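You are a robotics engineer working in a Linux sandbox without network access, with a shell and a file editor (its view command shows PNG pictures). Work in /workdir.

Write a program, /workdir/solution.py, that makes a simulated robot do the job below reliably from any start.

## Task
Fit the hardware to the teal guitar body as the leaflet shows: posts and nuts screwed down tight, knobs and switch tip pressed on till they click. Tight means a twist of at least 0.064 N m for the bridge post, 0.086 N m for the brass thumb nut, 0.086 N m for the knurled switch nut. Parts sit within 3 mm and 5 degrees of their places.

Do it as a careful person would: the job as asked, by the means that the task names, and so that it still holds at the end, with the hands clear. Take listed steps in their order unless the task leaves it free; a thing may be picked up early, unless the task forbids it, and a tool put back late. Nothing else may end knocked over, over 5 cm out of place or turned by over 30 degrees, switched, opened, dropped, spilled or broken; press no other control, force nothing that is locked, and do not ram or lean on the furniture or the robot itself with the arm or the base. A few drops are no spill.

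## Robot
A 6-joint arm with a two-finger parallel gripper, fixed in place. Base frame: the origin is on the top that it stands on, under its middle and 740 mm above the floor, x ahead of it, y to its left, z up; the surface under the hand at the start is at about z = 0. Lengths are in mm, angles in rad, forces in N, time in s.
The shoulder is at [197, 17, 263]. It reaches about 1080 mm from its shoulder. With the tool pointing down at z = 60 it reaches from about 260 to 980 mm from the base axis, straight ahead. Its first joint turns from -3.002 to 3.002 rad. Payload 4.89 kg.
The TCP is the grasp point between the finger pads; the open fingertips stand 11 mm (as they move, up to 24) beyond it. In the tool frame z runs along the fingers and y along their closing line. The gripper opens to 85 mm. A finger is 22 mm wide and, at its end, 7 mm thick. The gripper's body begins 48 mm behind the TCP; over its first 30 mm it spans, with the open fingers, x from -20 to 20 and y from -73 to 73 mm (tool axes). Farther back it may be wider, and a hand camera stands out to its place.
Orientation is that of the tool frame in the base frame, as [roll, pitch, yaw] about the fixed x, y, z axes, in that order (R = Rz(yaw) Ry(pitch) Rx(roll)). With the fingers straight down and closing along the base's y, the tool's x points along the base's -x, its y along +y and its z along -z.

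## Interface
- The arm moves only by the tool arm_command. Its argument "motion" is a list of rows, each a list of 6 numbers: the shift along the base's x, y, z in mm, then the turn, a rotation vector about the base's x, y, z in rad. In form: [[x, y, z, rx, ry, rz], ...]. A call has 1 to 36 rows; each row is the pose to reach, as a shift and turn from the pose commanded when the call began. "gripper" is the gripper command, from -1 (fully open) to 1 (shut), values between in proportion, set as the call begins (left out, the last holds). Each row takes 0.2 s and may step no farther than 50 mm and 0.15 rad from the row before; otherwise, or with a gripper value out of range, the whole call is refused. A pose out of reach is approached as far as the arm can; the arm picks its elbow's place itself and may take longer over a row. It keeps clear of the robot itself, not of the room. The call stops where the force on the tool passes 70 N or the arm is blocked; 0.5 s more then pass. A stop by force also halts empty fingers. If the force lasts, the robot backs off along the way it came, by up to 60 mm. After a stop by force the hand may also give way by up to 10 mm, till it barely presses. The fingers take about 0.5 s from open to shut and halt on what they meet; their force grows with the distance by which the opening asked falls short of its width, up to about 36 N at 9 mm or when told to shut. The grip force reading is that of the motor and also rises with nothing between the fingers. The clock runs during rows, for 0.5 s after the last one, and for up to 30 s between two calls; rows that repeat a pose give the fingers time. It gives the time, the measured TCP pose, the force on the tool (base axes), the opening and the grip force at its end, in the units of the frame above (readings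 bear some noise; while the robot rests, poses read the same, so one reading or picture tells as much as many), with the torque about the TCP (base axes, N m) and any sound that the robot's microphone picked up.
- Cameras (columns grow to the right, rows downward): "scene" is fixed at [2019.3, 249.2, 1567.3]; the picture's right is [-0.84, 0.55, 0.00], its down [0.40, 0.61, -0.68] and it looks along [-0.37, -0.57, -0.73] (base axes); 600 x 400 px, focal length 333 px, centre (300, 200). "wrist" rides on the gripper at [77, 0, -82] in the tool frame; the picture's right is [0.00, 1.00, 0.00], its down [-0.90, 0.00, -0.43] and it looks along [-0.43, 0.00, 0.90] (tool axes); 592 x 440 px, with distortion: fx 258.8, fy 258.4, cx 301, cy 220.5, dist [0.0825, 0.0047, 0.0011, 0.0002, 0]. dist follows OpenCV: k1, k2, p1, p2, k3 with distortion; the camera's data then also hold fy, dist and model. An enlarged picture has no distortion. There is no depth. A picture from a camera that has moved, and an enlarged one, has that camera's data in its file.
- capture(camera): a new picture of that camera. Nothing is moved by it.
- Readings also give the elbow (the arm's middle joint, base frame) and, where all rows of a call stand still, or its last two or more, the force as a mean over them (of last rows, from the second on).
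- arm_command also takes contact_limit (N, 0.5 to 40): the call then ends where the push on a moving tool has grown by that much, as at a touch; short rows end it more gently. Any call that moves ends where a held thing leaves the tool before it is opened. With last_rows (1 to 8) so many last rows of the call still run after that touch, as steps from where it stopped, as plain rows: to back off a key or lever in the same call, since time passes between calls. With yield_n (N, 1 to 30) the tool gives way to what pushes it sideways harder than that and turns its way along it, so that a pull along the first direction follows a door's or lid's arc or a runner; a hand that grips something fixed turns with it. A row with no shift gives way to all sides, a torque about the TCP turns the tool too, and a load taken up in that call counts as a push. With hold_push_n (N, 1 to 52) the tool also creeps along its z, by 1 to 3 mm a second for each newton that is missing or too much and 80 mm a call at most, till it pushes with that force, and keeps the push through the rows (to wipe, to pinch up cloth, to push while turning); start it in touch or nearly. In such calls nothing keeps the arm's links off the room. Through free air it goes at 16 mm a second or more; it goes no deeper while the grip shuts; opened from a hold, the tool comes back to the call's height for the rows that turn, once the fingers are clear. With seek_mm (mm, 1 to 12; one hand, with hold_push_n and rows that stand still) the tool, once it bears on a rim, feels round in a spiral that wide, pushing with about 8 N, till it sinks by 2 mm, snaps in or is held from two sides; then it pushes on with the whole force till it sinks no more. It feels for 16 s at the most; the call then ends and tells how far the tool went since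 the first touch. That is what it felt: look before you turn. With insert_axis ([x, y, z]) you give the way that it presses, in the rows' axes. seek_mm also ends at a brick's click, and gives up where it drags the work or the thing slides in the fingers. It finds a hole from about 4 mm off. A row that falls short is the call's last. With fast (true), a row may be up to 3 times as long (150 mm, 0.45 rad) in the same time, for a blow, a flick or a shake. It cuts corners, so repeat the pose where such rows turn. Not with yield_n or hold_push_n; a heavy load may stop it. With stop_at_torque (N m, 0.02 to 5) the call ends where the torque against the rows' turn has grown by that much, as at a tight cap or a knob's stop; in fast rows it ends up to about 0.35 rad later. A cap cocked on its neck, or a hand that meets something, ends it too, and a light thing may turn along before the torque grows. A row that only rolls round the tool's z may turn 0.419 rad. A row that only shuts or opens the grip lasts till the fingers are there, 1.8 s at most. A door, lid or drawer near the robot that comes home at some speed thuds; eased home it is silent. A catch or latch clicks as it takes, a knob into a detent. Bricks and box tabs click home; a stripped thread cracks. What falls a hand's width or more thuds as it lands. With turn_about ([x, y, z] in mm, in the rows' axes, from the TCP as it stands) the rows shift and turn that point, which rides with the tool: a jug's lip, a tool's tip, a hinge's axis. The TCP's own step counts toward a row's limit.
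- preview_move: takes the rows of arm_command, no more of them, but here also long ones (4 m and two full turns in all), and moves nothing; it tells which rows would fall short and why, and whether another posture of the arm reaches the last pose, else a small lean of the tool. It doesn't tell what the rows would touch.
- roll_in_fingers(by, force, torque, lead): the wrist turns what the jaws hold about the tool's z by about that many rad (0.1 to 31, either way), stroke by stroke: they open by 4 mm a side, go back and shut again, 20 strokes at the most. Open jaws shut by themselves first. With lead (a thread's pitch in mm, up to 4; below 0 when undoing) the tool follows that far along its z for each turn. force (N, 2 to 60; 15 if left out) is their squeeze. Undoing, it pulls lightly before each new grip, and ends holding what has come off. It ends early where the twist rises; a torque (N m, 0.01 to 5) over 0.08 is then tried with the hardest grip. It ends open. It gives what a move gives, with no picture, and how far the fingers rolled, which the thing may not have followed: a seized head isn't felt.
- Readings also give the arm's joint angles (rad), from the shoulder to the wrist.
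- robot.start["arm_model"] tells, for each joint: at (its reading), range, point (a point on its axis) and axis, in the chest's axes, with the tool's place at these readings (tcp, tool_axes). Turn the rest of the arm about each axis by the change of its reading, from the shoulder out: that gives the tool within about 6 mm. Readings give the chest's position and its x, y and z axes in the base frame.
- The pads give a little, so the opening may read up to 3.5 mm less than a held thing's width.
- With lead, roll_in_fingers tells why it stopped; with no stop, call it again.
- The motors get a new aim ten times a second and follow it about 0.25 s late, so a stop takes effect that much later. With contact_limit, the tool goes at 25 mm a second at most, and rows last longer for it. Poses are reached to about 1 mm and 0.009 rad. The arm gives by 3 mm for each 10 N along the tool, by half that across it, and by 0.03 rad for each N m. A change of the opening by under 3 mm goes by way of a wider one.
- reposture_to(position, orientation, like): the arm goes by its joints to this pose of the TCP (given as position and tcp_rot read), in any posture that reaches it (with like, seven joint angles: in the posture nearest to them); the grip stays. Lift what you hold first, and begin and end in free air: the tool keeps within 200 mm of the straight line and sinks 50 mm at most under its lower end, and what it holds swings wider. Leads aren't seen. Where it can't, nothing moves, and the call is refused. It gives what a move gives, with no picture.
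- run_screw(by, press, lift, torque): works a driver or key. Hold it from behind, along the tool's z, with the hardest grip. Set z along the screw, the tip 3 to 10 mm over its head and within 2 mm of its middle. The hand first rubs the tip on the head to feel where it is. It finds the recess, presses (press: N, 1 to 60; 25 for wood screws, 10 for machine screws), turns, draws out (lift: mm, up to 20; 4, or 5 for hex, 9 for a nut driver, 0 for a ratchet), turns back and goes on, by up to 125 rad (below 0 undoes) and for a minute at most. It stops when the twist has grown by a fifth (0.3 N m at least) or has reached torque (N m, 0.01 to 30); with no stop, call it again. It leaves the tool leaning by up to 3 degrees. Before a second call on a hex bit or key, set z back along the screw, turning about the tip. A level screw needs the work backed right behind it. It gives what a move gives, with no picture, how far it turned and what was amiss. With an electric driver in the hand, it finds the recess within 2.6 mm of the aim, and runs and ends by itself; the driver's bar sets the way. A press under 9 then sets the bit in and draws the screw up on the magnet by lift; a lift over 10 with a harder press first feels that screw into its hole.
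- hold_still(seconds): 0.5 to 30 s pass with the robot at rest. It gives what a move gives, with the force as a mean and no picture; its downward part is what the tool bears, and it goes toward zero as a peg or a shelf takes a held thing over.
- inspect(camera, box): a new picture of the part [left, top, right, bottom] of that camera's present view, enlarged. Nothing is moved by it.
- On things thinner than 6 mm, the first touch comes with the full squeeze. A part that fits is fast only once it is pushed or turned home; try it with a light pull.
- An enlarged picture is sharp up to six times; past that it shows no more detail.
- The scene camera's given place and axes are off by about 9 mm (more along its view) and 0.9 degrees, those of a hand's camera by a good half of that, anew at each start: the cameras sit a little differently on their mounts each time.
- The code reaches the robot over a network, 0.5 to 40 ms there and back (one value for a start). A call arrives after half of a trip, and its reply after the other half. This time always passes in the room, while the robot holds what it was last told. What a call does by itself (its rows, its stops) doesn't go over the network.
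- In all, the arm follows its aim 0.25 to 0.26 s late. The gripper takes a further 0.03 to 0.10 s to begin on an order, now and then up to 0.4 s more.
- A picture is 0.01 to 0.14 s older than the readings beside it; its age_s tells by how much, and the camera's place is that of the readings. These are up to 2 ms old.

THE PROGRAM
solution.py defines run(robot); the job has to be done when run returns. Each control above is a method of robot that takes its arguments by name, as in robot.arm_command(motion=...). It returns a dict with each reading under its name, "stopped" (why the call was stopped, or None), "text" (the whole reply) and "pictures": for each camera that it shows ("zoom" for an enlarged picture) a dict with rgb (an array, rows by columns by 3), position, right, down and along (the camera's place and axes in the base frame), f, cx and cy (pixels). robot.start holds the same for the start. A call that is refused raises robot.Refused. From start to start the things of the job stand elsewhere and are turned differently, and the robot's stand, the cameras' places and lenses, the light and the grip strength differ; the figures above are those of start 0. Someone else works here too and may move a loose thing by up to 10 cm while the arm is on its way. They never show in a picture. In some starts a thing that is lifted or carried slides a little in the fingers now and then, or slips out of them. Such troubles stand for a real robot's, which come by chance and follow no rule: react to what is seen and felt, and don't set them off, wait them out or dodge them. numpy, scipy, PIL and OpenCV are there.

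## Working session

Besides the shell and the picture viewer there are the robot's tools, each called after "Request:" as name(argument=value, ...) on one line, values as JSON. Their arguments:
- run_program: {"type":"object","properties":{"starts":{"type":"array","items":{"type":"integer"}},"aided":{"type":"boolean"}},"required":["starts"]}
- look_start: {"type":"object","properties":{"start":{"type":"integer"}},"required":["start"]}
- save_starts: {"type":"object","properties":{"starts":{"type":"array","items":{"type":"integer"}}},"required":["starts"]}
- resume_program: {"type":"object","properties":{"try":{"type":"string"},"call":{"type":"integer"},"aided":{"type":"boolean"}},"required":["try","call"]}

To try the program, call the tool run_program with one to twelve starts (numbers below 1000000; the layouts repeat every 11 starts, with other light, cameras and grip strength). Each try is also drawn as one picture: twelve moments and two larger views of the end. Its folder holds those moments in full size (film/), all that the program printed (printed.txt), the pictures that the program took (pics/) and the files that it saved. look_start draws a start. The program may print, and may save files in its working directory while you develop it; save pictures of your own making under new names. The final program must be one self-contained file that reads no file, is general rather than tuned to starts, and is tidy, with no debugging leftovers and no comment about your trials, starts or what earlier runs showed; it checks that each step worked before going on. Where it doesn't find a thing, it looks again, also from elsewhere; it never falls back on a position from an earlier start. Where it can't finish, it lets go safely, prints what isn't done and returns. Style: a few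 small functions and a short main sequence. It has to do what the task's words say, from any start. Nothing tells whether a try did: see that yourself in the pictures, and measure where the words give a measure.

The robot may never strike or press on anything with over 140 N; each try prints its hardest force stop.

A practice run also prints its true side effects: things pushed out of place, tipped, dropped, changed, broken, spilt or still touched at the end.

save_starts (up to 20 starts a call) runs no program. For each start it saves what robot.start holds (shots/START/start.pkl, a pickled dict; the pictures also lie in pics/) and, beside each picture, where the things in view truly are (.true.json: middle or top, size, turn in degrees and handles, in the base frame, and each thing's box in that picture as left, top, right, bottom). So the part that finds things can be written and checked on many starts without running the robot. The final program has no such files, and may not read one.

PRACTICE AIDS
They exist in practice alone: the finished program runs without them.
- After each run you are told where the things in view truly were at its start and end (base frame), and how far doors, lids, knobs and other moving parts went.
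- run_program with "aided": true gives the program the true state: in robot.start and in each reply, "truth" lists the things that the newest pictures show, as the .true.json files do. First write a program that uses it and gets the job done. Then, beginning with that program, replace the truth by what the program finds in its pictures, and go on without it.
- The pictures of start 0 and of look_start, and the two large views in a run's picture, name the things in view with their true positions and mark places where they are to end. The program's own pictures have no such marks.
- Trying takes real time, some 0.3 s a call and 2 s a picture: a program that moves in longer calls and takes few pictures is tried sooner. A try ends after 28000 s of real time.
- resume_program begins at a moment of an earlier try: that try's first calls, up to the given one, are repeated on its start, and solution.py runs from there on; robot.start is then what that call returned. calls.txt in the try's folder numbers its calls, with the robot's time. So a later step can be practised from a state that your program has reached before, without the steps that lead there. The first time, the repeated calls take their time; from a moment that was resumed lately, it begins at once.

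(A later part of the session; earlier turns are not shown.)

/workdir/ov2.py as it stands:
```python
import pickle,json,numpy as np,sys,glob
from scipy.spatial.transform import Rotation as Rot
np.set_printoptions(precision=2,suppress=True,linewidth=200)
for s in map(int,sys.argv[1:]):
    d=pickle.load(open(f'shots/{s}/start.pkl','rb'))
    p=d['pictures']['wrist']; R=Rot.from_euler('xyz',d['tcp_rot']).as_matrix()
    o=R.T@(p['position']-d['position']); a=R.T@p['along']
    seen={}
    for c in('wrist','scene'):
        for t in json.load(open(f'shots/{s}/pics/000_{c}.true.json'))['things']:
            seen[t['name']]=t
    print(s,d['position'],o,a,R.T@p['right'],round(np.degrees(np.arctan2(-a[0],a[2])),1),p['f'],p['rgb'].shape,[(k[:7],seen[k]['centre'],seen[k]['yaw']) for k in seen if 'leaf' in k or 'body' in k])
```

Request:
run_program(starts=[0], aided=true)

```text
start 0: the program ran to its end; ended at 4 s after 4 calls; force stops 0; side effects: none; picture: runs/004_start0/film.png
truly, at the start (base frame, mm): black pickup middle [426.0, -169.0, 11.0], turned 95.0 degrees; wide pickup ring middle [313.0, -147.0, 4.0], turned 88.0 degrees; slim white pickup middle [452.0, -58.0, 11.0], turned 97.0 degrees; slim pickup ring middle [341.0, -82.0, 4.0], turned 97.0 degrees; silver pickup middle [425.0, 6.0, 11.0], turned 87.0 degrees; wide pickup ring middle [296.0, -17.0, 4.0], turned 82.0 degrees; saddle bridge middle [423.0, -689.0, 6.0], turned 98.0 degrees; tailpiece middle [397.0, -754.0, 6.0], turned 71.0 degrees; jack cup middle [465.0, -813.0, 13.0], turned 116.0 degrees; switch disc middle [190.0, -116.0, 21.0], turned 86.0 degrees; bridge post middle [154.0, -767.0, 19.0], turned 99.0 degrees; bridge post middle [147.0, -726.0, 19.0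], turned 99.0 degrees; brass thumb nut middle [160.0, -809.0, 21.0], turned 99.0 degrees; control knob middle [304.0, -681.0, 8.0], turned 89.0 degrees; control knob middle [233.0, -769.0, 8.0], turned 112.0 degrees; control knob middle [231.0, -822.0, 8.0], turned 54.0 degrees
truly, at the end (base frame, mm): black pickup middle [426.0, -169.0, 11.0], turned 95.0 degrees; wide pickup ring middle [313.0, -147.0, 4.0], turned 88.0 degrees; slim white pickup middle [452.0, -58.0, 11.0], turned 97.0 degrees; silver pickup middle [425.0, 6.0, 11.0], turned 87.0 degrees; wide pickup ring middle [296.0, -17.0, 4.0], turned 82.0 degrees; tailpiece middle [397.0, -754.0, 6.0], turned 71.0 degrees; switch disc middle [190.0, -116.0, 21.0], turned 86.0 degrees; bridge post middle [154.0, -767.0, 19.0], turned 99.0 degrees; bridge post middle [147.0, -726.0, 19.0], turned 99.0 degrees; brass thumb nut middle [160.0, -809.0, 21.0], turned 99.0 degrees; control knob middle [304.0, -681.0, 8.0], turned 89.0 degrees; control knob middle [233.0, -769.0, 8.0], turned 112.0 degrees; teal guitar body middle [312.0, -429.0, 35.0], turned 90.0 degrees; leaflet middle [19.0, -475.0, 133.0], turned 74.0 degrees; post holder middle [157.0, -788.0, 11.0], turned 99.0 degrees; switch parts holder middle [193.0, -74.0, 12.0], turned 86.0 degrees
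', 'centre': [426.0, -169.0, 11.0], 'size': [38.0, 70.0, 22.0], 'yaw': 95.0, 'tilt': 0, 'foot_top_z': [0.0, 22.0]}, {'name': 'wide pickup ring', 'centre': [313.0, -147.0, 4.0], 'size': [46.0, 88.0, 7.0], 'yaw': 88.0, 'tilt': 0, 'foot_top_z': [0.0, 7.0]}, {'name': 'slim white pickup', 'centre': [452.0, -58.0, 11.0], 'size': [18.0, 70.0, 22.0], 'yaw': 97.0, 'tilt': 0, 'foot_top_z': [0.0, 22.0]}, {'name': 'silver pickup', 'centre': [425.0, 6.0, 11.0], 'size': [38.0, 70.0, 22.0], 'yaw': 87.0, 'tilt': 0, 'foot_top_z': [0.0, 22.0]}, {'name': 'wide pickup ring', 'centre': [296.0, -17.0, 4.0], 'size': [46.0, 88.0, 7.0], 'yaw': 82.0, 'tilt': 0, 'foot_top_z': [0.0, 7.0]}, {'name': 'tailpiece', 'centre': [397.0, -754.0, 6.0], 'size': [19.0, 101.0, 12.0], 'yaw': 71.0, 'tilt': 0, 'foot_top_z': [0.0, 12.0]}, {'name': 'switch disc', 'centre': [190.0, -116.0, 21.0], 'size': [33.0, 33.0, 2.0], 'yaw': 86.0, 'tilt': 0, 'foot_top_z': [20.0, 22.0]}, {'name': 'bridge post', 'centre': [154.0, -767.0, 19.0], 'size': [18.0, 18.0, 30.0], 'yaw': 99.0, 'tilt': 0, 'foot_top_z': [4.0, 34.0]}, {'name': 'bridge post', 'centre': [147.0, -726.0, 19.0], 'size': [18.0, 18.0, 30.0], 'yaw': 99.0, 'tilt': 0, 'foot_top_z': [4.0, 34.0]}, {'name': 'brass thumb nut', 'centre': [160.0, -809.0, 21.0], 'size': [16.0, 15.0, 10.0], 'yaw': 99.0, 'tilt': 0, 'foot_top_z': [16.0, 26.0]}, {'name': 'control knob', 'centre': [304.0, -681.0, 8.0], 'size': [24.0, 24.0, 16.0], 'yaw': 89.0, 'tilt': 0, 'foot_top_z': [0.0, 16.0]}, {'name': 'control knob', 'centre': [233.0, -769.0, 8.0], 'size': [24.0, 24.0, 16.0], 'yaw': 112.0, 'tilt': 0, 'foot_top_z': [0.0, 16.0]}, {'name': 'teal guitar body', 'centre': [312.0, -429.0, 35.0], 'size': [410.0, 309.0, 69.0], 'yaw': 90.0, 'tilt': 0, 'foot_top_z': [0.0, 69.0]}, {'name': 'leaflet', 'centre':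 [19.0, -475.0, 133.0], 'size': [420.0, 193.0, 265.0], 'yaw': 74.0, 'tilt': 0, 'foot_top_z': [0.0, 265.0]}, {'name': 'post holder', 'centre': [157.0, -788.0, 11.0], 'size': [176.0, 48.0, 21.0], 'yaw': 99.0, 'tilt': 0, 'foot_top_z': [0.0, 21.0]}, {'name': 'switch parts holder', 'centre': [193.0, -74.0, 12.0], 'size': [140.0, 48.0, 24.0], 'yaw': 86.0, 'tilt': 0, 'foot_top_z': [0.0, 24.0]}]
1.52 times; it has an f, cx and cy of its own {'position': array([ 382.3, -449.4,  299.9]), 'right': array([-2.e-03,  1.e+00,  6.e-04]), 'down': array([ 0.6935,  0.0018, -0.7204]), 'along': array([-0.7204, -0.001 , -0.6935]), 'f': 393.0, 'cx': 297.4, 'cy': 251.1, 'age_s': 0.021, 'rgb': (444, 592, 3)}
```

```bash
cd /workdir; python3 ov2.py 11 12 15 19 22 26 30 33 44 55 100 1000 1001 1002 1003 1004; ls -R runs/004_start0 | head -50; cut -c1-400 runs/004_start0/printed.txt; cat runs/004_start0/calls.txt | cut -c1-300
```

```text
11 [-26.8, -555.3, 285.0] [ 76.7   0.6 -82. ] [-0.43 -0.    0.9 ] [-0.  1.  0.] 25.4 258.8 (440, 592, 3) [('leaflet', [19.0, -475.0, 133.0], 74.0)]
12 [251.7, -508.8, 357.0] [ 77.1  -0.4 -81.7] [-0.43  0.    0.9 ] [ 0.  1. -0.] 25.5 258.8 (440, 592, 3) []
15 [553.0, -76.7, 343.5] [ 77.1   -0.32 -81.8 ] [-0.43  0.    0.9 ] [-0.  1. -0.] 25.5 258.8 (440, 592, 3) []
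19 [398.5, 351.7, 359.6] [ 76.6    0.39 -81.8 ] [-0.43  0.    0.9 ] [-0.  1. -0.] 25.4 258.8 (440, 592, 3) [('teal gu', [479.0, 262.0, 35.0], 180.0)]
22 [595.7, -240.4, 305.8] [ 76.6   -0.14 -81.8 ] [-0.43 -0.    0.9 ] [-0.  1.  0.] 25.5 258.8 (440, 592, 3) [('teal gu', [312.0, -429.0, 35.0], 90.0)]
26 [403.2, 237.1, 359.9] [ 77.5   -0.42 -81.8 ] [-0.43 -0.    0.9 ] [-0.  1. -0.] 25.6 258.8 (440, 592, 3) []
30 [460.0, -115.7, 359.4] [ 77.3   0.3 -81.8] [-0.43 -0.    0.9 ] [0. 1. 0.] 25.6 258.8 (440, 592, 3) [('leaflet', [388.0, -63.0, 133.0], 162.0)]
33 [184.3, -557.0, 250.5] [ 76.8   -0.58 -81.9 ] [-0.43  0.    0.9 ] [0. 1. 0.] 25.5 258.8 (440, 592, 3) []
44 [445.7, -126.7, 293.2] [ 76.8  -0.4 -81.6] [-0.43  0.    0.9 ] [ 0.  1. -0.] 25.4 258.8 (440, 592, 3) [('teal gu', [312.0, -429.0, 35.0], 90.0)]
55 [602.9, -116.4, 330.8] [ 76.9    0.42 -81.7 ] [-0.43  0.    0.9 ] [0. 1. 0.] 25.5 258.8 (440, 592, 3) []
100 [575.4, -130.0, 303.4] [ 76.4   -0.18 -81.8 ] [-0.43  0.    0.9 ] [ 0.  1. -0.] 25.5 258.8 (440, 592, 3) []
1000 [101.7, -456.6, 290.5] [ 77.4    0.09 -81.6 ] [-0.43 -0.    0.9 ] [-0.  1.  0.] 25.6 258.8 (440, 592, 3) []
1001 [303.6, -374.5, 308.1] [ 76.7   -0.38 -81.7 ] [-0.43  0.    0.9 ] [-0.  1. -0.] 25.5 258.8 (440, 592, 3) [('teal gu', [312.0, -429.0, 35.0], 90.0), ('leaflet', [19.0, -475.0, 133.0], 74.0)]
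1002 [454.3, -225.8, 270.3] [ 76.3    0.31 -81.8 ] [-0.43  0.    0.9 ] [ 0.  1. -0.] 25.5 258.8 (440, 592, 3) [('teal gu', [312.0, -429.0, 35.0], 90.0)]
1003 [530.5, -260.0, 301.6] [ 77.4    0.44 -81.8 ] [-0.43  0.    0.9 ] [ 0.  1. -0.] 25.4 258.8 (440, 592, 3) [('teal gu', [312.0, -429.0, 35.0], 90.0)]
1004 [510.8, -128.3, 266.3] [ 76.7    0.58 -82.  ] [-0.43 -0.    0.9 ] [-0.  1. -0.] 25.5 258.8 (440, 592, 3) [('teal gu', [312.0, -429.0, 34.0], 90.0)]
runs/004_start0:
calls.txt
film
film.png
pics
printed.txt
solution.py

runs/004_start0/film:
00_0s.png
01_0s.png
02_0s.png
03_0s.png
04_0s.png
05_0s.png
06_4s.png
07_4s.png
08_4s.png
09_4s.png
10_4s.png
11_4s.png

runs/004_start0/pics:
000_scene.json
000_scene.png
000_wrist.json
000_wrist.png
003_wrist.json
003_wrist.png
004_zoom.json
004_zoom.png
dict_keys(['stopped', 'text', 'clock', 'position', 'tcp_rot', 'ft_force', 'wrist_torque', 'grip_width', 'grip_force', 'joint angles', 'elbow', 'chest position', 'chest axes', 'truth', 'pictures', 'arm_model'])
[{'name': 'black pickup', 'centre': [426.0, -169.0, 11.0], 'size': [38.0, 70.0, 22.0], 'yaw': 95.0, 'tilt': 0, 'foot_top_z': [0.0, 22.0]}, {'name': 'wide pickup ring', 'centre': [313.0, -147.0, 4.0], 'size': [46.0, 88.0, 7.0], 'yaw': 88.0, 'tilt': 0, 'foot_top_z': [0.0, 7.0]}, {'name': 'slim white pickup', 'centre': [452.0, -58.0, 11.0], 'size': [18.0, 70.0, 22.0], 'yaw': 97.0, 'tilt': 0, 'foot_to
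['Refused', 'start']
clock: 1.1
position: [330.3, -449.3, 299.8]
tcp_rot: [-3.142, -0.002, 3.141]
ft_force: [-0.6, 0.3, 0.9]
wrist_torque: [-0.02, 0.0, 0.01]
grip_width: 85.1
grip_force: 0.0
joint angles: [-1.286, 0.101, 0.0, 1.847, 1.946, 1.573, -1.288]
elbow: [79.2, -39.8, 684.5]
joints allow a turn about the tool's z of: [4.189, -1.745]
chest position: [0.2, -0.0, 263.0]
chest axes: [[1.0, 0.0001, 0.0], [-0.0001, 1.0, 0.0], [0.0, 0.0, 1.0]] dict_keys([])
clock: 3.4
position: [329.7, -449.2, 201.1]
tcp_rot: [3.135, -1.25, -3.131]
ft_force: [-0.5, 0.2, 0.6]
wrist_torque: [-0.01, -0.01, 0.04]
grip_width: 85.1
grip_force: 0.2
joint angles: [-0.932, 0.726, 0.0, 1.429, 1.096, 2.44, -0.407]
elbow: [231.4, -221.7, 580.7]
joints allow a turn about the tool's z of: [3.316, -2.618]
chest position: [0.2, -0.0, 263.0]
chest axes: [[1.0, 0.0, 0.0], [0.0, 1.0, 0.0], [0.0, 0.0, 1.0]] dict_keys([])
taken [{'name': 'black pickup', 'centre': [426.0, -169.0, 11.0], 'size': [38.0, 70.0, 22.0], 'yaw': 95.0, 'tilt': 0, 'foot_top_z': [0.0, 22.0]}, {'name': 'wide pickup ring', 'centre': [313.0, -147.0, 4.0], 'size': [46.0, 88.0, 7.0], 'yaw': 88.0, 'tilt': 0, 'foot_top_z': [0.0, 7.0]}, {'name': 'slim white pickup', 'centre': [452.0, -58.0, 11.0], 'size': [18.0, 70.0, 22.0], 'yaw': 97.0, 'tilt': 0, 'f
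1.52 times; it has an f, cx and cy of its own {'position': array([ 382.3, -449.4,  299.9]), 'right': array([-2.e-03,  1.e+00,  6.e-04]), 'down': array([ 0.6935,  0.0018, -0.7204]), 'along': array([-0.7204, -0.001 , -0.6935]), 'f': 393.0, 'cx': 297.4, 'cy': 251.1, 'age_s': 0.021, 'rgb': (444, 592, 3)}
1 1.1 s arm_command
2 3.4 s arm_command
3 3.5 s capture
4 3.5 s inspect
```

View /workdir/runs/004_start0/film.png

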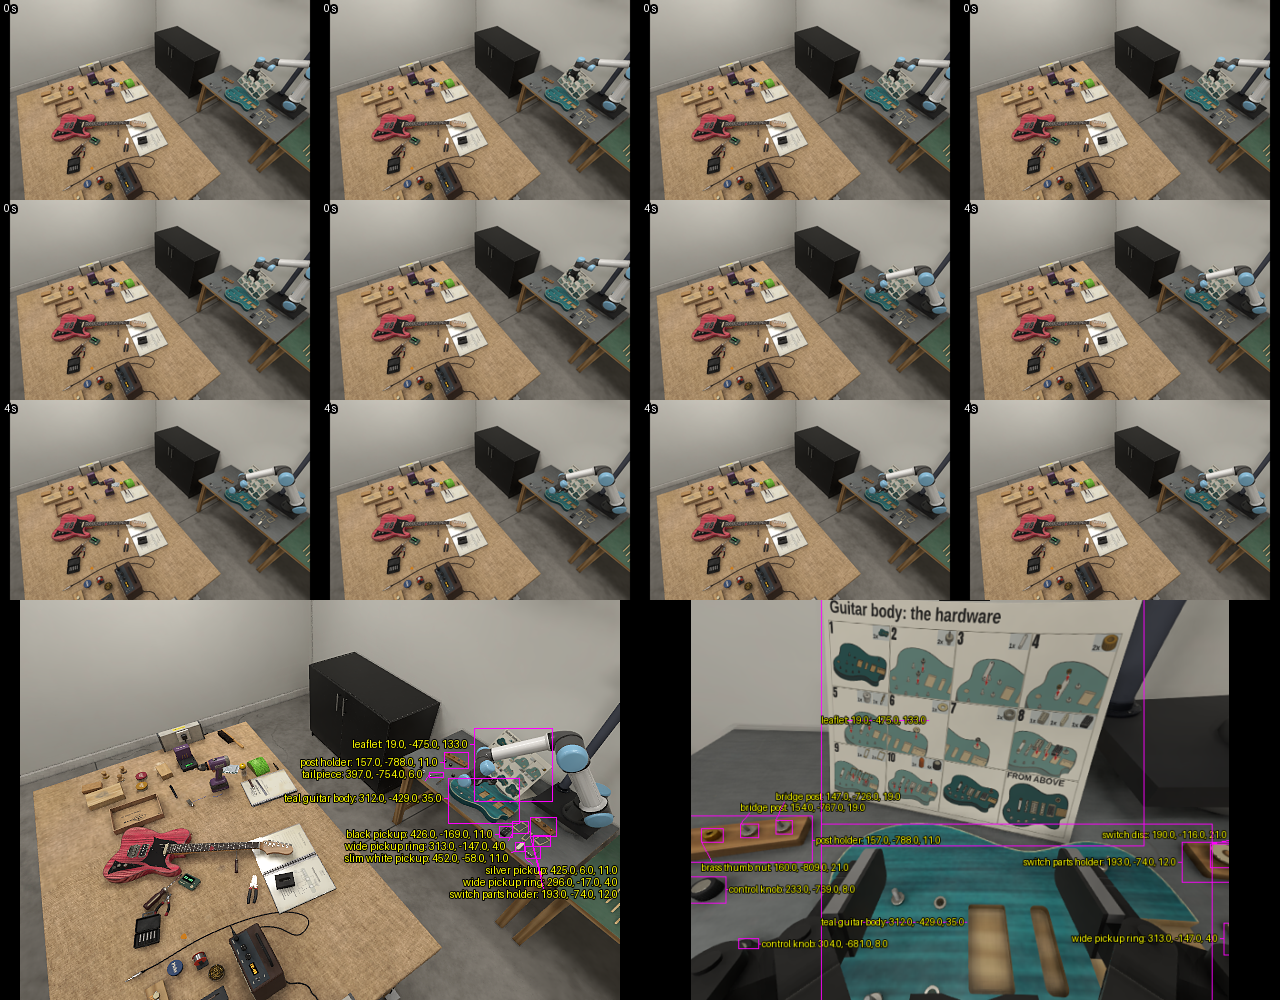

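```bash
cd /workdir; cat > solution.py <<'E'
import numpy as np, pickle
from scipy.spatial.transform import Rotation as Rot
def run(robot):
    s=robot.start
    pos=np.array(s['position']); R=Rot.from_euler('xyz',s['tcp_rot'])
    def go(p,Rn):
        nonlocal pos,R
        d=np.array(p)-pos; rv=(Rn*R.inv()).as_rotvec()
        n=int(max(np.linalg.norm(d)/45,np.linalg.norm(rv)/0.14))+1
        r=robot.arm_command(motion=[list(d*k/n)+list(rv*k/n) for k in range(1,n+1)])
        pos=np.array(p,float);R=Rn
        return r
    R0=R
    go([330,-450,300],R0)
    r=go([300,-550,230],Rot.from_rotvec([0,0,-0.28])*Rot.from_rotvec([0,1.5,0])*R0)
    r=robot.capture(camera='wrist')
    for y in (40,130,220):
      for x in (120,240,360):
        r=robot.inspect(camera='wrist',box=[x-10,y-8,x+130,y+98])
E
```

```text
(no output)
```

Request:
run_program(starts=[0])

```text
start 0: the program ran to its end; ended at 4 s after 12 calls; force stops 0; side effects: none; picture: runs/005_start0/film.png
truly, at the start (base frame, mm): black pickup middle [426.0, -169.0, 11.0], turned 95.0 degrees; wide pickup ring middle [313.0, -147.0, 4.0], turned 88.0 degrees; slim white pickup middle [452.0, -58.0, 11.0], turned 97.0 degrees; slim pickup ring middle [341.0, -82.0, 4.0], turned 97.0 degrees; silver pickup middle [425.0, 6.0, 11.0], turned 87.0 degrees; wide pickup ring middle [296.0, -17.0, 4.0], turned 82.0 degrees; saddle bridge middle [423.0, -689.0, 6.0], turned 98.0 degrees; tailpiece middle [397.0, -754.0, 6.0], turned 71.0 degrees; jack cup middle [465.0, -813.0, 13.0], turned 116.0 degrees; switch disc middle [190.0, -116.0, 21.0], turned 86.0 degrees; bridge post middle [154.0, -767.0, 19.0], turned 99.0 degrees; bridge post middle [147.0, -726.0, 19.0], turned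 99.0 degrees; brass thumb nut middle [160.0, -809.0, 21.0], turned 99.0 degrees; control knob middle [304.0, -681.0, 8.0], turned 89.0 degrees; control knob middle [233.0, -769.0, 8.0], turned 112.0 degrees; control knob middle [231.0, -822.0, 8.0], turned 54.0 degrees
truly, at the end (base frame, mm): black pickup middle [426.0, -169.0, 11.0], turned 95.0 degrees; wide pickup ring middle [313.0, -147.0, 4.0], turned 88.0 degrees; slim white pickup middle [452.0, -58.0, 11.0], turned 97.0 degrees; silver pickup middle [425.0, 6.0, 11.0], turned 87.0 degrees; wide pickup ring middle [296.0, -17.0, 4.0], turned 82.0 degrees; tailpiece middle [397.0, -754.0, 6.0], turned 71.0 degrees; switch disc middle [190.0, -116.0, 21.0], turned 86.0 degrees; knurled switch nut middle [193.0, -68.0, 16.0], turned 86.0 degrees; teal guitar body middle [312.0, -429.0, 35.0], turned 90.0 degrees; leaflet middle [19.0, -475.0, 133.0], turned 74.0 degrees; post holder middle [157.0, -788.0, 11.0], turned 99.0 degrees
```

```bash
cd /workdir; cat > mont.py <<'E'
import sys,numpy as np
from PIL import Image, ImageDraw
out,cols,scale=sys.argv[1],int(sys.argv[2]),float(sys.argv[3])
fs=sys.argv[4:]
ims=[Image.open(f).convert('RGB') for f in fs]
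w=int(max(i.width for i in ims)*scale);h=int(max(i.height for i in ims)*scale)
M=Image.new('RGB',(w*cols,h*((len(ims)+cols-1)//cols)))
for k,(i,f) in enumerate(zip(ims,fs)):
    i=i.resize((int(i.width*scale),int(i.height*scale)),Image.LANCZOS)
    ImageDraw.Draw(i).text((2,2),f.split('/')[-1][:-4],fill=(255,255,0))
    M.paste(i,(k%cols*w,k//cols*h))
M.save(out)
E
python3 mont.py v/a.png 3 1 runs/005_start0/pics/*zoom.png
```

```text
(no output)
```

View /workdir/v/a.png

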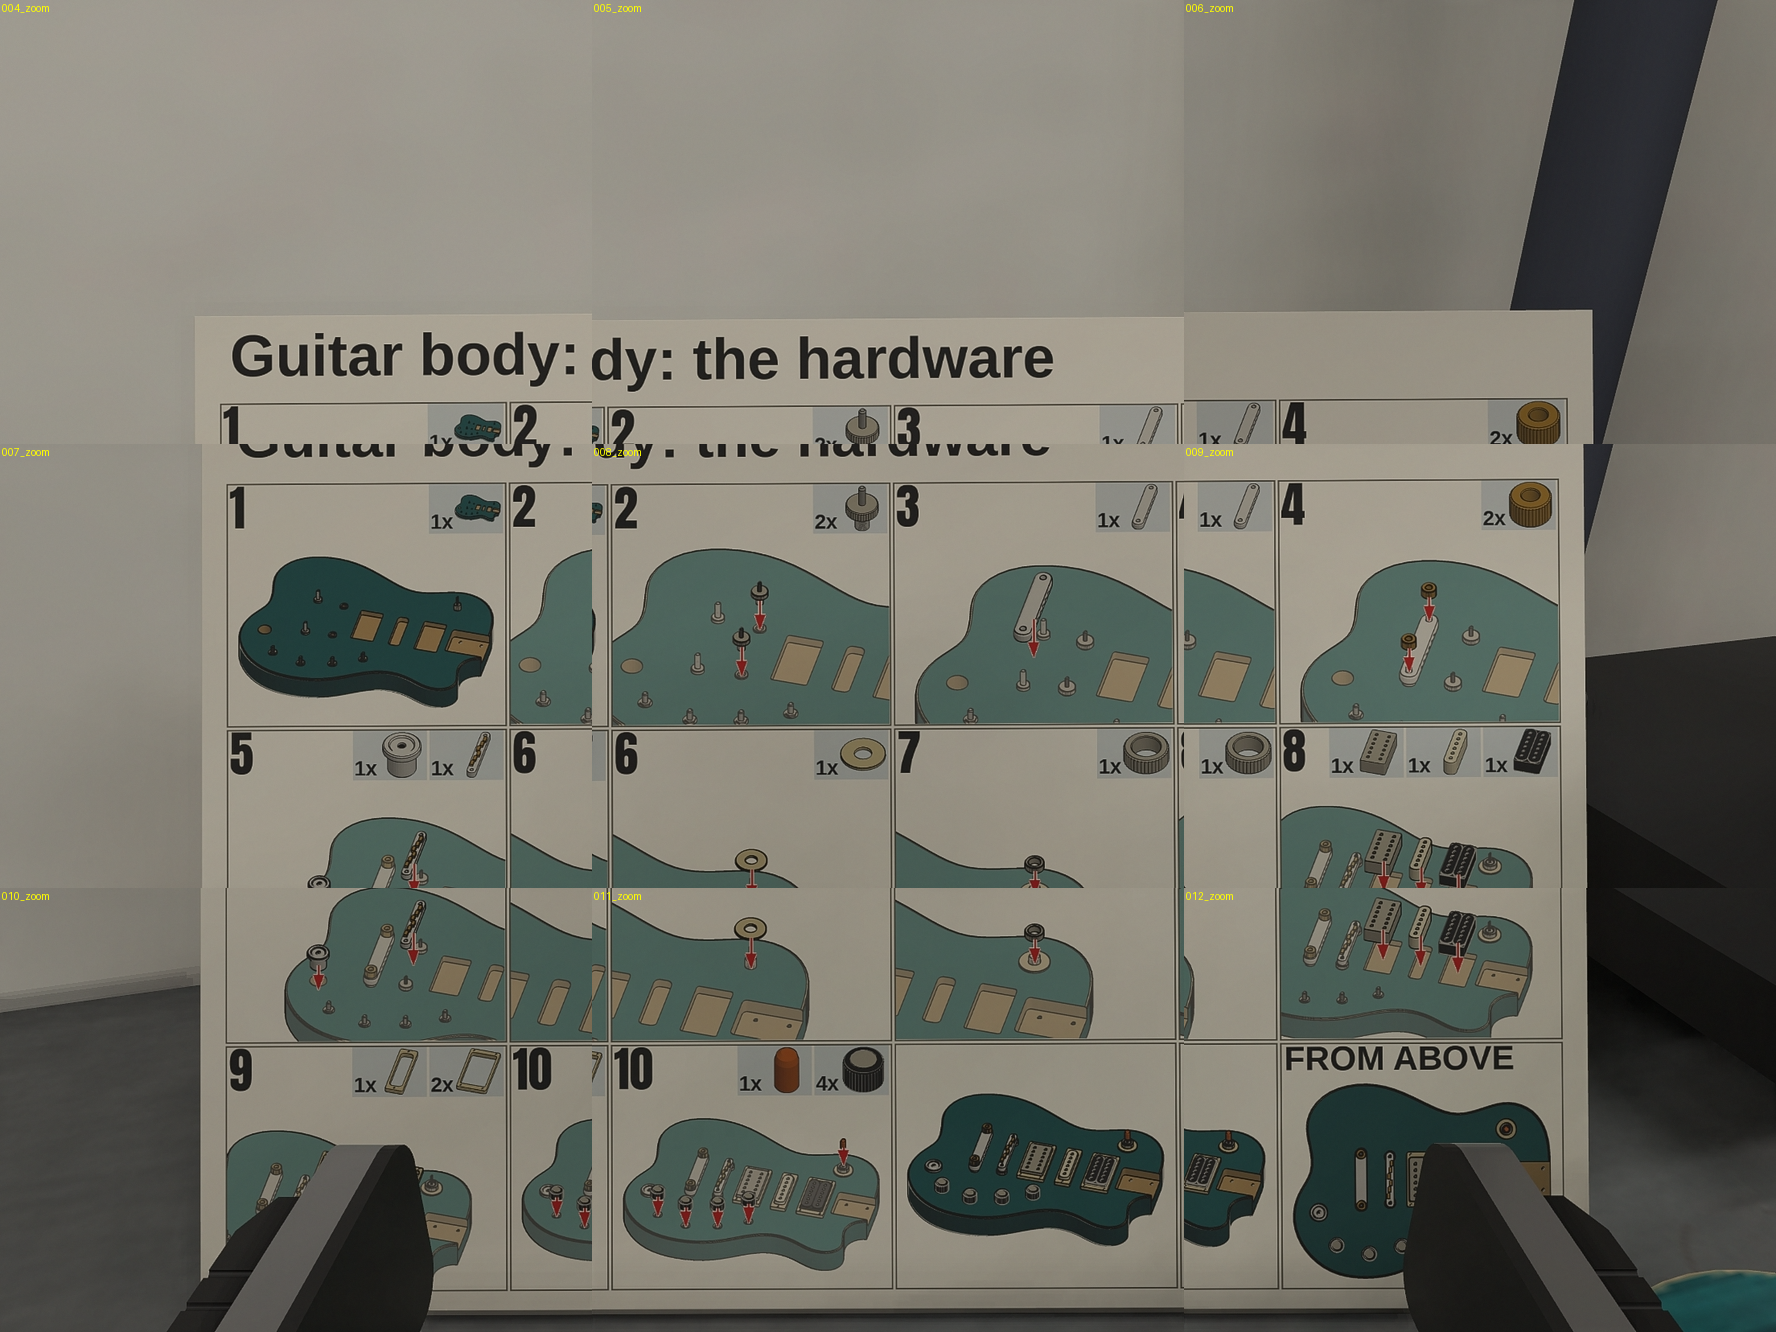

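```bash
cd /workdir; cat > devlib.py <<'E'
import numpy as np, pickle, cv2, time
from scipy.spatial.transform import Rotation as Rot
np.set_printoptions(precision=2,suppress=True,linewidth=200)
DOWN=Rot.from_matrix(np.diag([-1.,1,-1]))
CAM=np.array([77.,0,-82])
def down(yaw=0,tilt=0,roll=0):
    return Rot.from_rotvec([0,0,yaw])*Rot.from_rotvec([roll,0,0])*Rot.from_rotvec([0,tilt,0])*DOWN
class Dev:
    def __init__(s,robot):
        s.r=robot; s.last=robot.start
        s.p=np.array(s.last['position'],float); s.R=Rot.from_euler('xyz',s.last['tcp_rot']); s.log=[]
    def go(s,p,R=None,step=45,**kw):
        R=s.R if R is None else R
        d=np.array(p,float)-s.p; rv=(R*s.R.inv()).as_rotvec()
        n=int(max(np.linalg.norm(d)/step,np.linalg.norm(rv)/0.14))+1
        s.last=s.r.arm_command(motion=[list(d*k/n)+list(rv*k/n) for k in range(1,n+1)],**kw)
        s.p=np.array(p,float);s.R=R
        if s.last['stopped']:
            print('STOP',s.last['text']); s.p=np.array(s.last['position'],float)
        return s.last
    def aim(s,X,dist,R):
        a=R.apply([-0.43,0,0.903])
        return s.go(np.array(X)-a*dist-R.apply(CAM),R)
    def zoom(s,X,k,tag=''):
        R=Rot.from_euler('xyz',s.last['tcp_rot']); p=np.array(s.last['position'])
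        q=R.inv().apply(np.array(X)-p)-CAM
        c=np.array([[0,1,0],[-0.903,0,-0.43],[-0.43,0,0.903]])@q
        x,y=c[:2]/c[2]; r2=x*x+y*y; g=1+.0825*r2+.0047*r2*r2
        u,v=301+258.8*x*g,220.5+258.4*y*g
        w,h=296/k,222/k
        u=np.clip(u,w,592-w);v=np.clip(v,h,440-h)
        r=s.r.inspect(camera='wrist',box=[float(u-w),float(v-h),float(u+w),float(v+h)])
        s.log.append(dict(tag=tag,X=X,pic=r['pictures']['zoom'],read={k:v for k,v in s.last.items() if k!='pictures'},own={k:v for k,v in r.items() if k!='pictures'}))
        return r
    def cap(s,tag=''):
        r=s.r.capture(camera='wrist')
        s.log.append(dict(tag=tag,pic=r['pictures']['wrist'],read={k:v for k,v in s.last.items() if k!='pictures'},own={k:v for k,v in r.items() if k!='pictures'}))
        return r
    def save(s): pickle.dump(s.log,open('log.pkl','wb'))
E
cat > e1.py <<'E'
def run(robot):
    d=Dev(robot)
    d.go([330,-450,300],down())
    d.go([290,-550,170],down(-0.28,1.4))
    d.cap()
    for X in ([70,-400,50],[50,-445,50],[20,-400,130],[10,-630,50]): d.zoom(X,5)
    d.go([330,-450,300],down())
    R=down(0,1.1)
    for X,k in (([150,-746,19],4),([163,-830,19],4),([232,-795,8],4),([465,-813,13],5),([397,-754,6],2.5),([423,-689,6],2.5),
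       ([340,-600,45],2.5),([290,-510,45],2.5),([400,-480,45],2.5),([235,-290,50],5),([310,-400,45],2),([192,-95,19],4),([195,-45,19],4),([313,-147,4],3),([341,-82,4],3),([426,-169,11],3),([452,-58,11],3),([425,6,11],3)):
        d.aim(X,230,R); d.zoom(X,k*1.2)
    d.save()
E
cat devlib.py e1.py > solution.py
```

```text
(no output)
```

Request:
run_program(starts=[0])

```text
start 0: the program ran to its end; ended at 29 s after 44 calls; force stops 0; side effects: none; picture: runs/006_start0/film.png
truly, at the start (base frame, mm): black pickup middle [426.0, -169.0, 11.0], turned 95.0 degrees; wide pickup ring middle [313.0, -147.0, 4.0], turned 88.0 degrees; slim white pickup middle [452.0, -58.0, 11.0], turned 97.0 degrees; slim pickup ring middle [341.0, -82.0, 4.0], turned 97.0 degrees; silver pickup middle [425.0, 6.0, 11.0], turned 87.0 degrees; wide pickup ring middle [296.0, -17.0, 4.0], turned 82.0 degrees; saddle bridge middle [423.0, -689.0, 6.0], turned 98.0 degrees; tailpiece middle [397.0, -754.0, 6.0], turned 71.0 degrees; jack cup middle [465.0, -813.0, 13.0], turned 116.0 degrees; switch disc middle [190.0, -116.0, 21.0], turned 86.0 degrees; bridge post middle [154.0, -767.0, 19.0], turned 99.0 degrees; bridge post middle [147.0, -726.0, 19.0], turned 99.0 degrees; brass thumb nut middle [160.0, -809.0, 21.0], turned 99.0 degrees; control knob middle [304.0, -681.0, 8.0], turned 89.0 degrees; control knob middle [233.0, -769.0, 8.0], turned 112.0 degrees; control knob middle [231.0, -822.0, 8.0], turned 54.0 degrees
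truly, at the end (base frame, mm): black pickup middle [426.0, -169.0, 11.0], turned 95.0 degrees; wide pickup ring middle [313.0, -147.0, 4.0], turned 88.0 degrees; slim white pickup middle [452.0, -58.0, 11.0], turned 97.0 degrees; slim pickup ring middle [341.0, -82.0, 4.0], turned 97.0 degrees; silver pickup middle [425.0, 6.0, 11.0], turned 87.0 degrees; wide pickup ring middle [296.0, -17.0, 4.0], turned 82.0 degrees; tailpiece middle [397.0, -754.0, 6.0], turned 71.0 degrees; switch disc middle [190.0, -116.0, 21.0], turned 86.0 degrees; knurled switch nut middle [193.0, -68.0, 16.0], turned 86.0 degrees; switch tip middle [196.0, -26.0, 21.0], turned 86.0 degrees; switch parts holder middle [193.0, -74.0, 12.0], turned 86.0 degrees; teal guitar body middle [312.0, -429.0, 35.0], turned 90.0 degrees; leaflet middle [2.0, -458.0, 133.0], turned 79.0 degrees
```

```bash
cd /workdir; ls runs/006_start0 runs/006_start0/pics | grep -v json | tr '\n' ' '; cat runs/006_start0/printed.txt; python3 mont.py v/a.png 4 0.8 $(ls runs/006_start0/pics/*zoom.png | head -12);  python3 mont.py v/b.png 4 0.8 $(ls runs/006_start0/pics/*zoom.png | tail -10)
```

```text
runs/006_start0: calls.txt film film.png log.pkl pics printed.txt solution.py  runs/006_start0/pics: 000_scene.png 000_wrist.png 003_wrist.png 004_zoom.png 005_zoom.png 006_zoom.png 007_zoom.png 011_zoom.png 013_zoom.png 015_zoom.png 018_zoom.png 020_zoom.png 022_zoom.png 024_zoom.png 026_zoom.png 029_zoom.png 031_zoom.png 033_zoom.png 035_zoom.png 038_zoom.png 040_zoom.png 042_zoom.png 044_zoom.png 046_zoom.png 049_zoom.png 
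```

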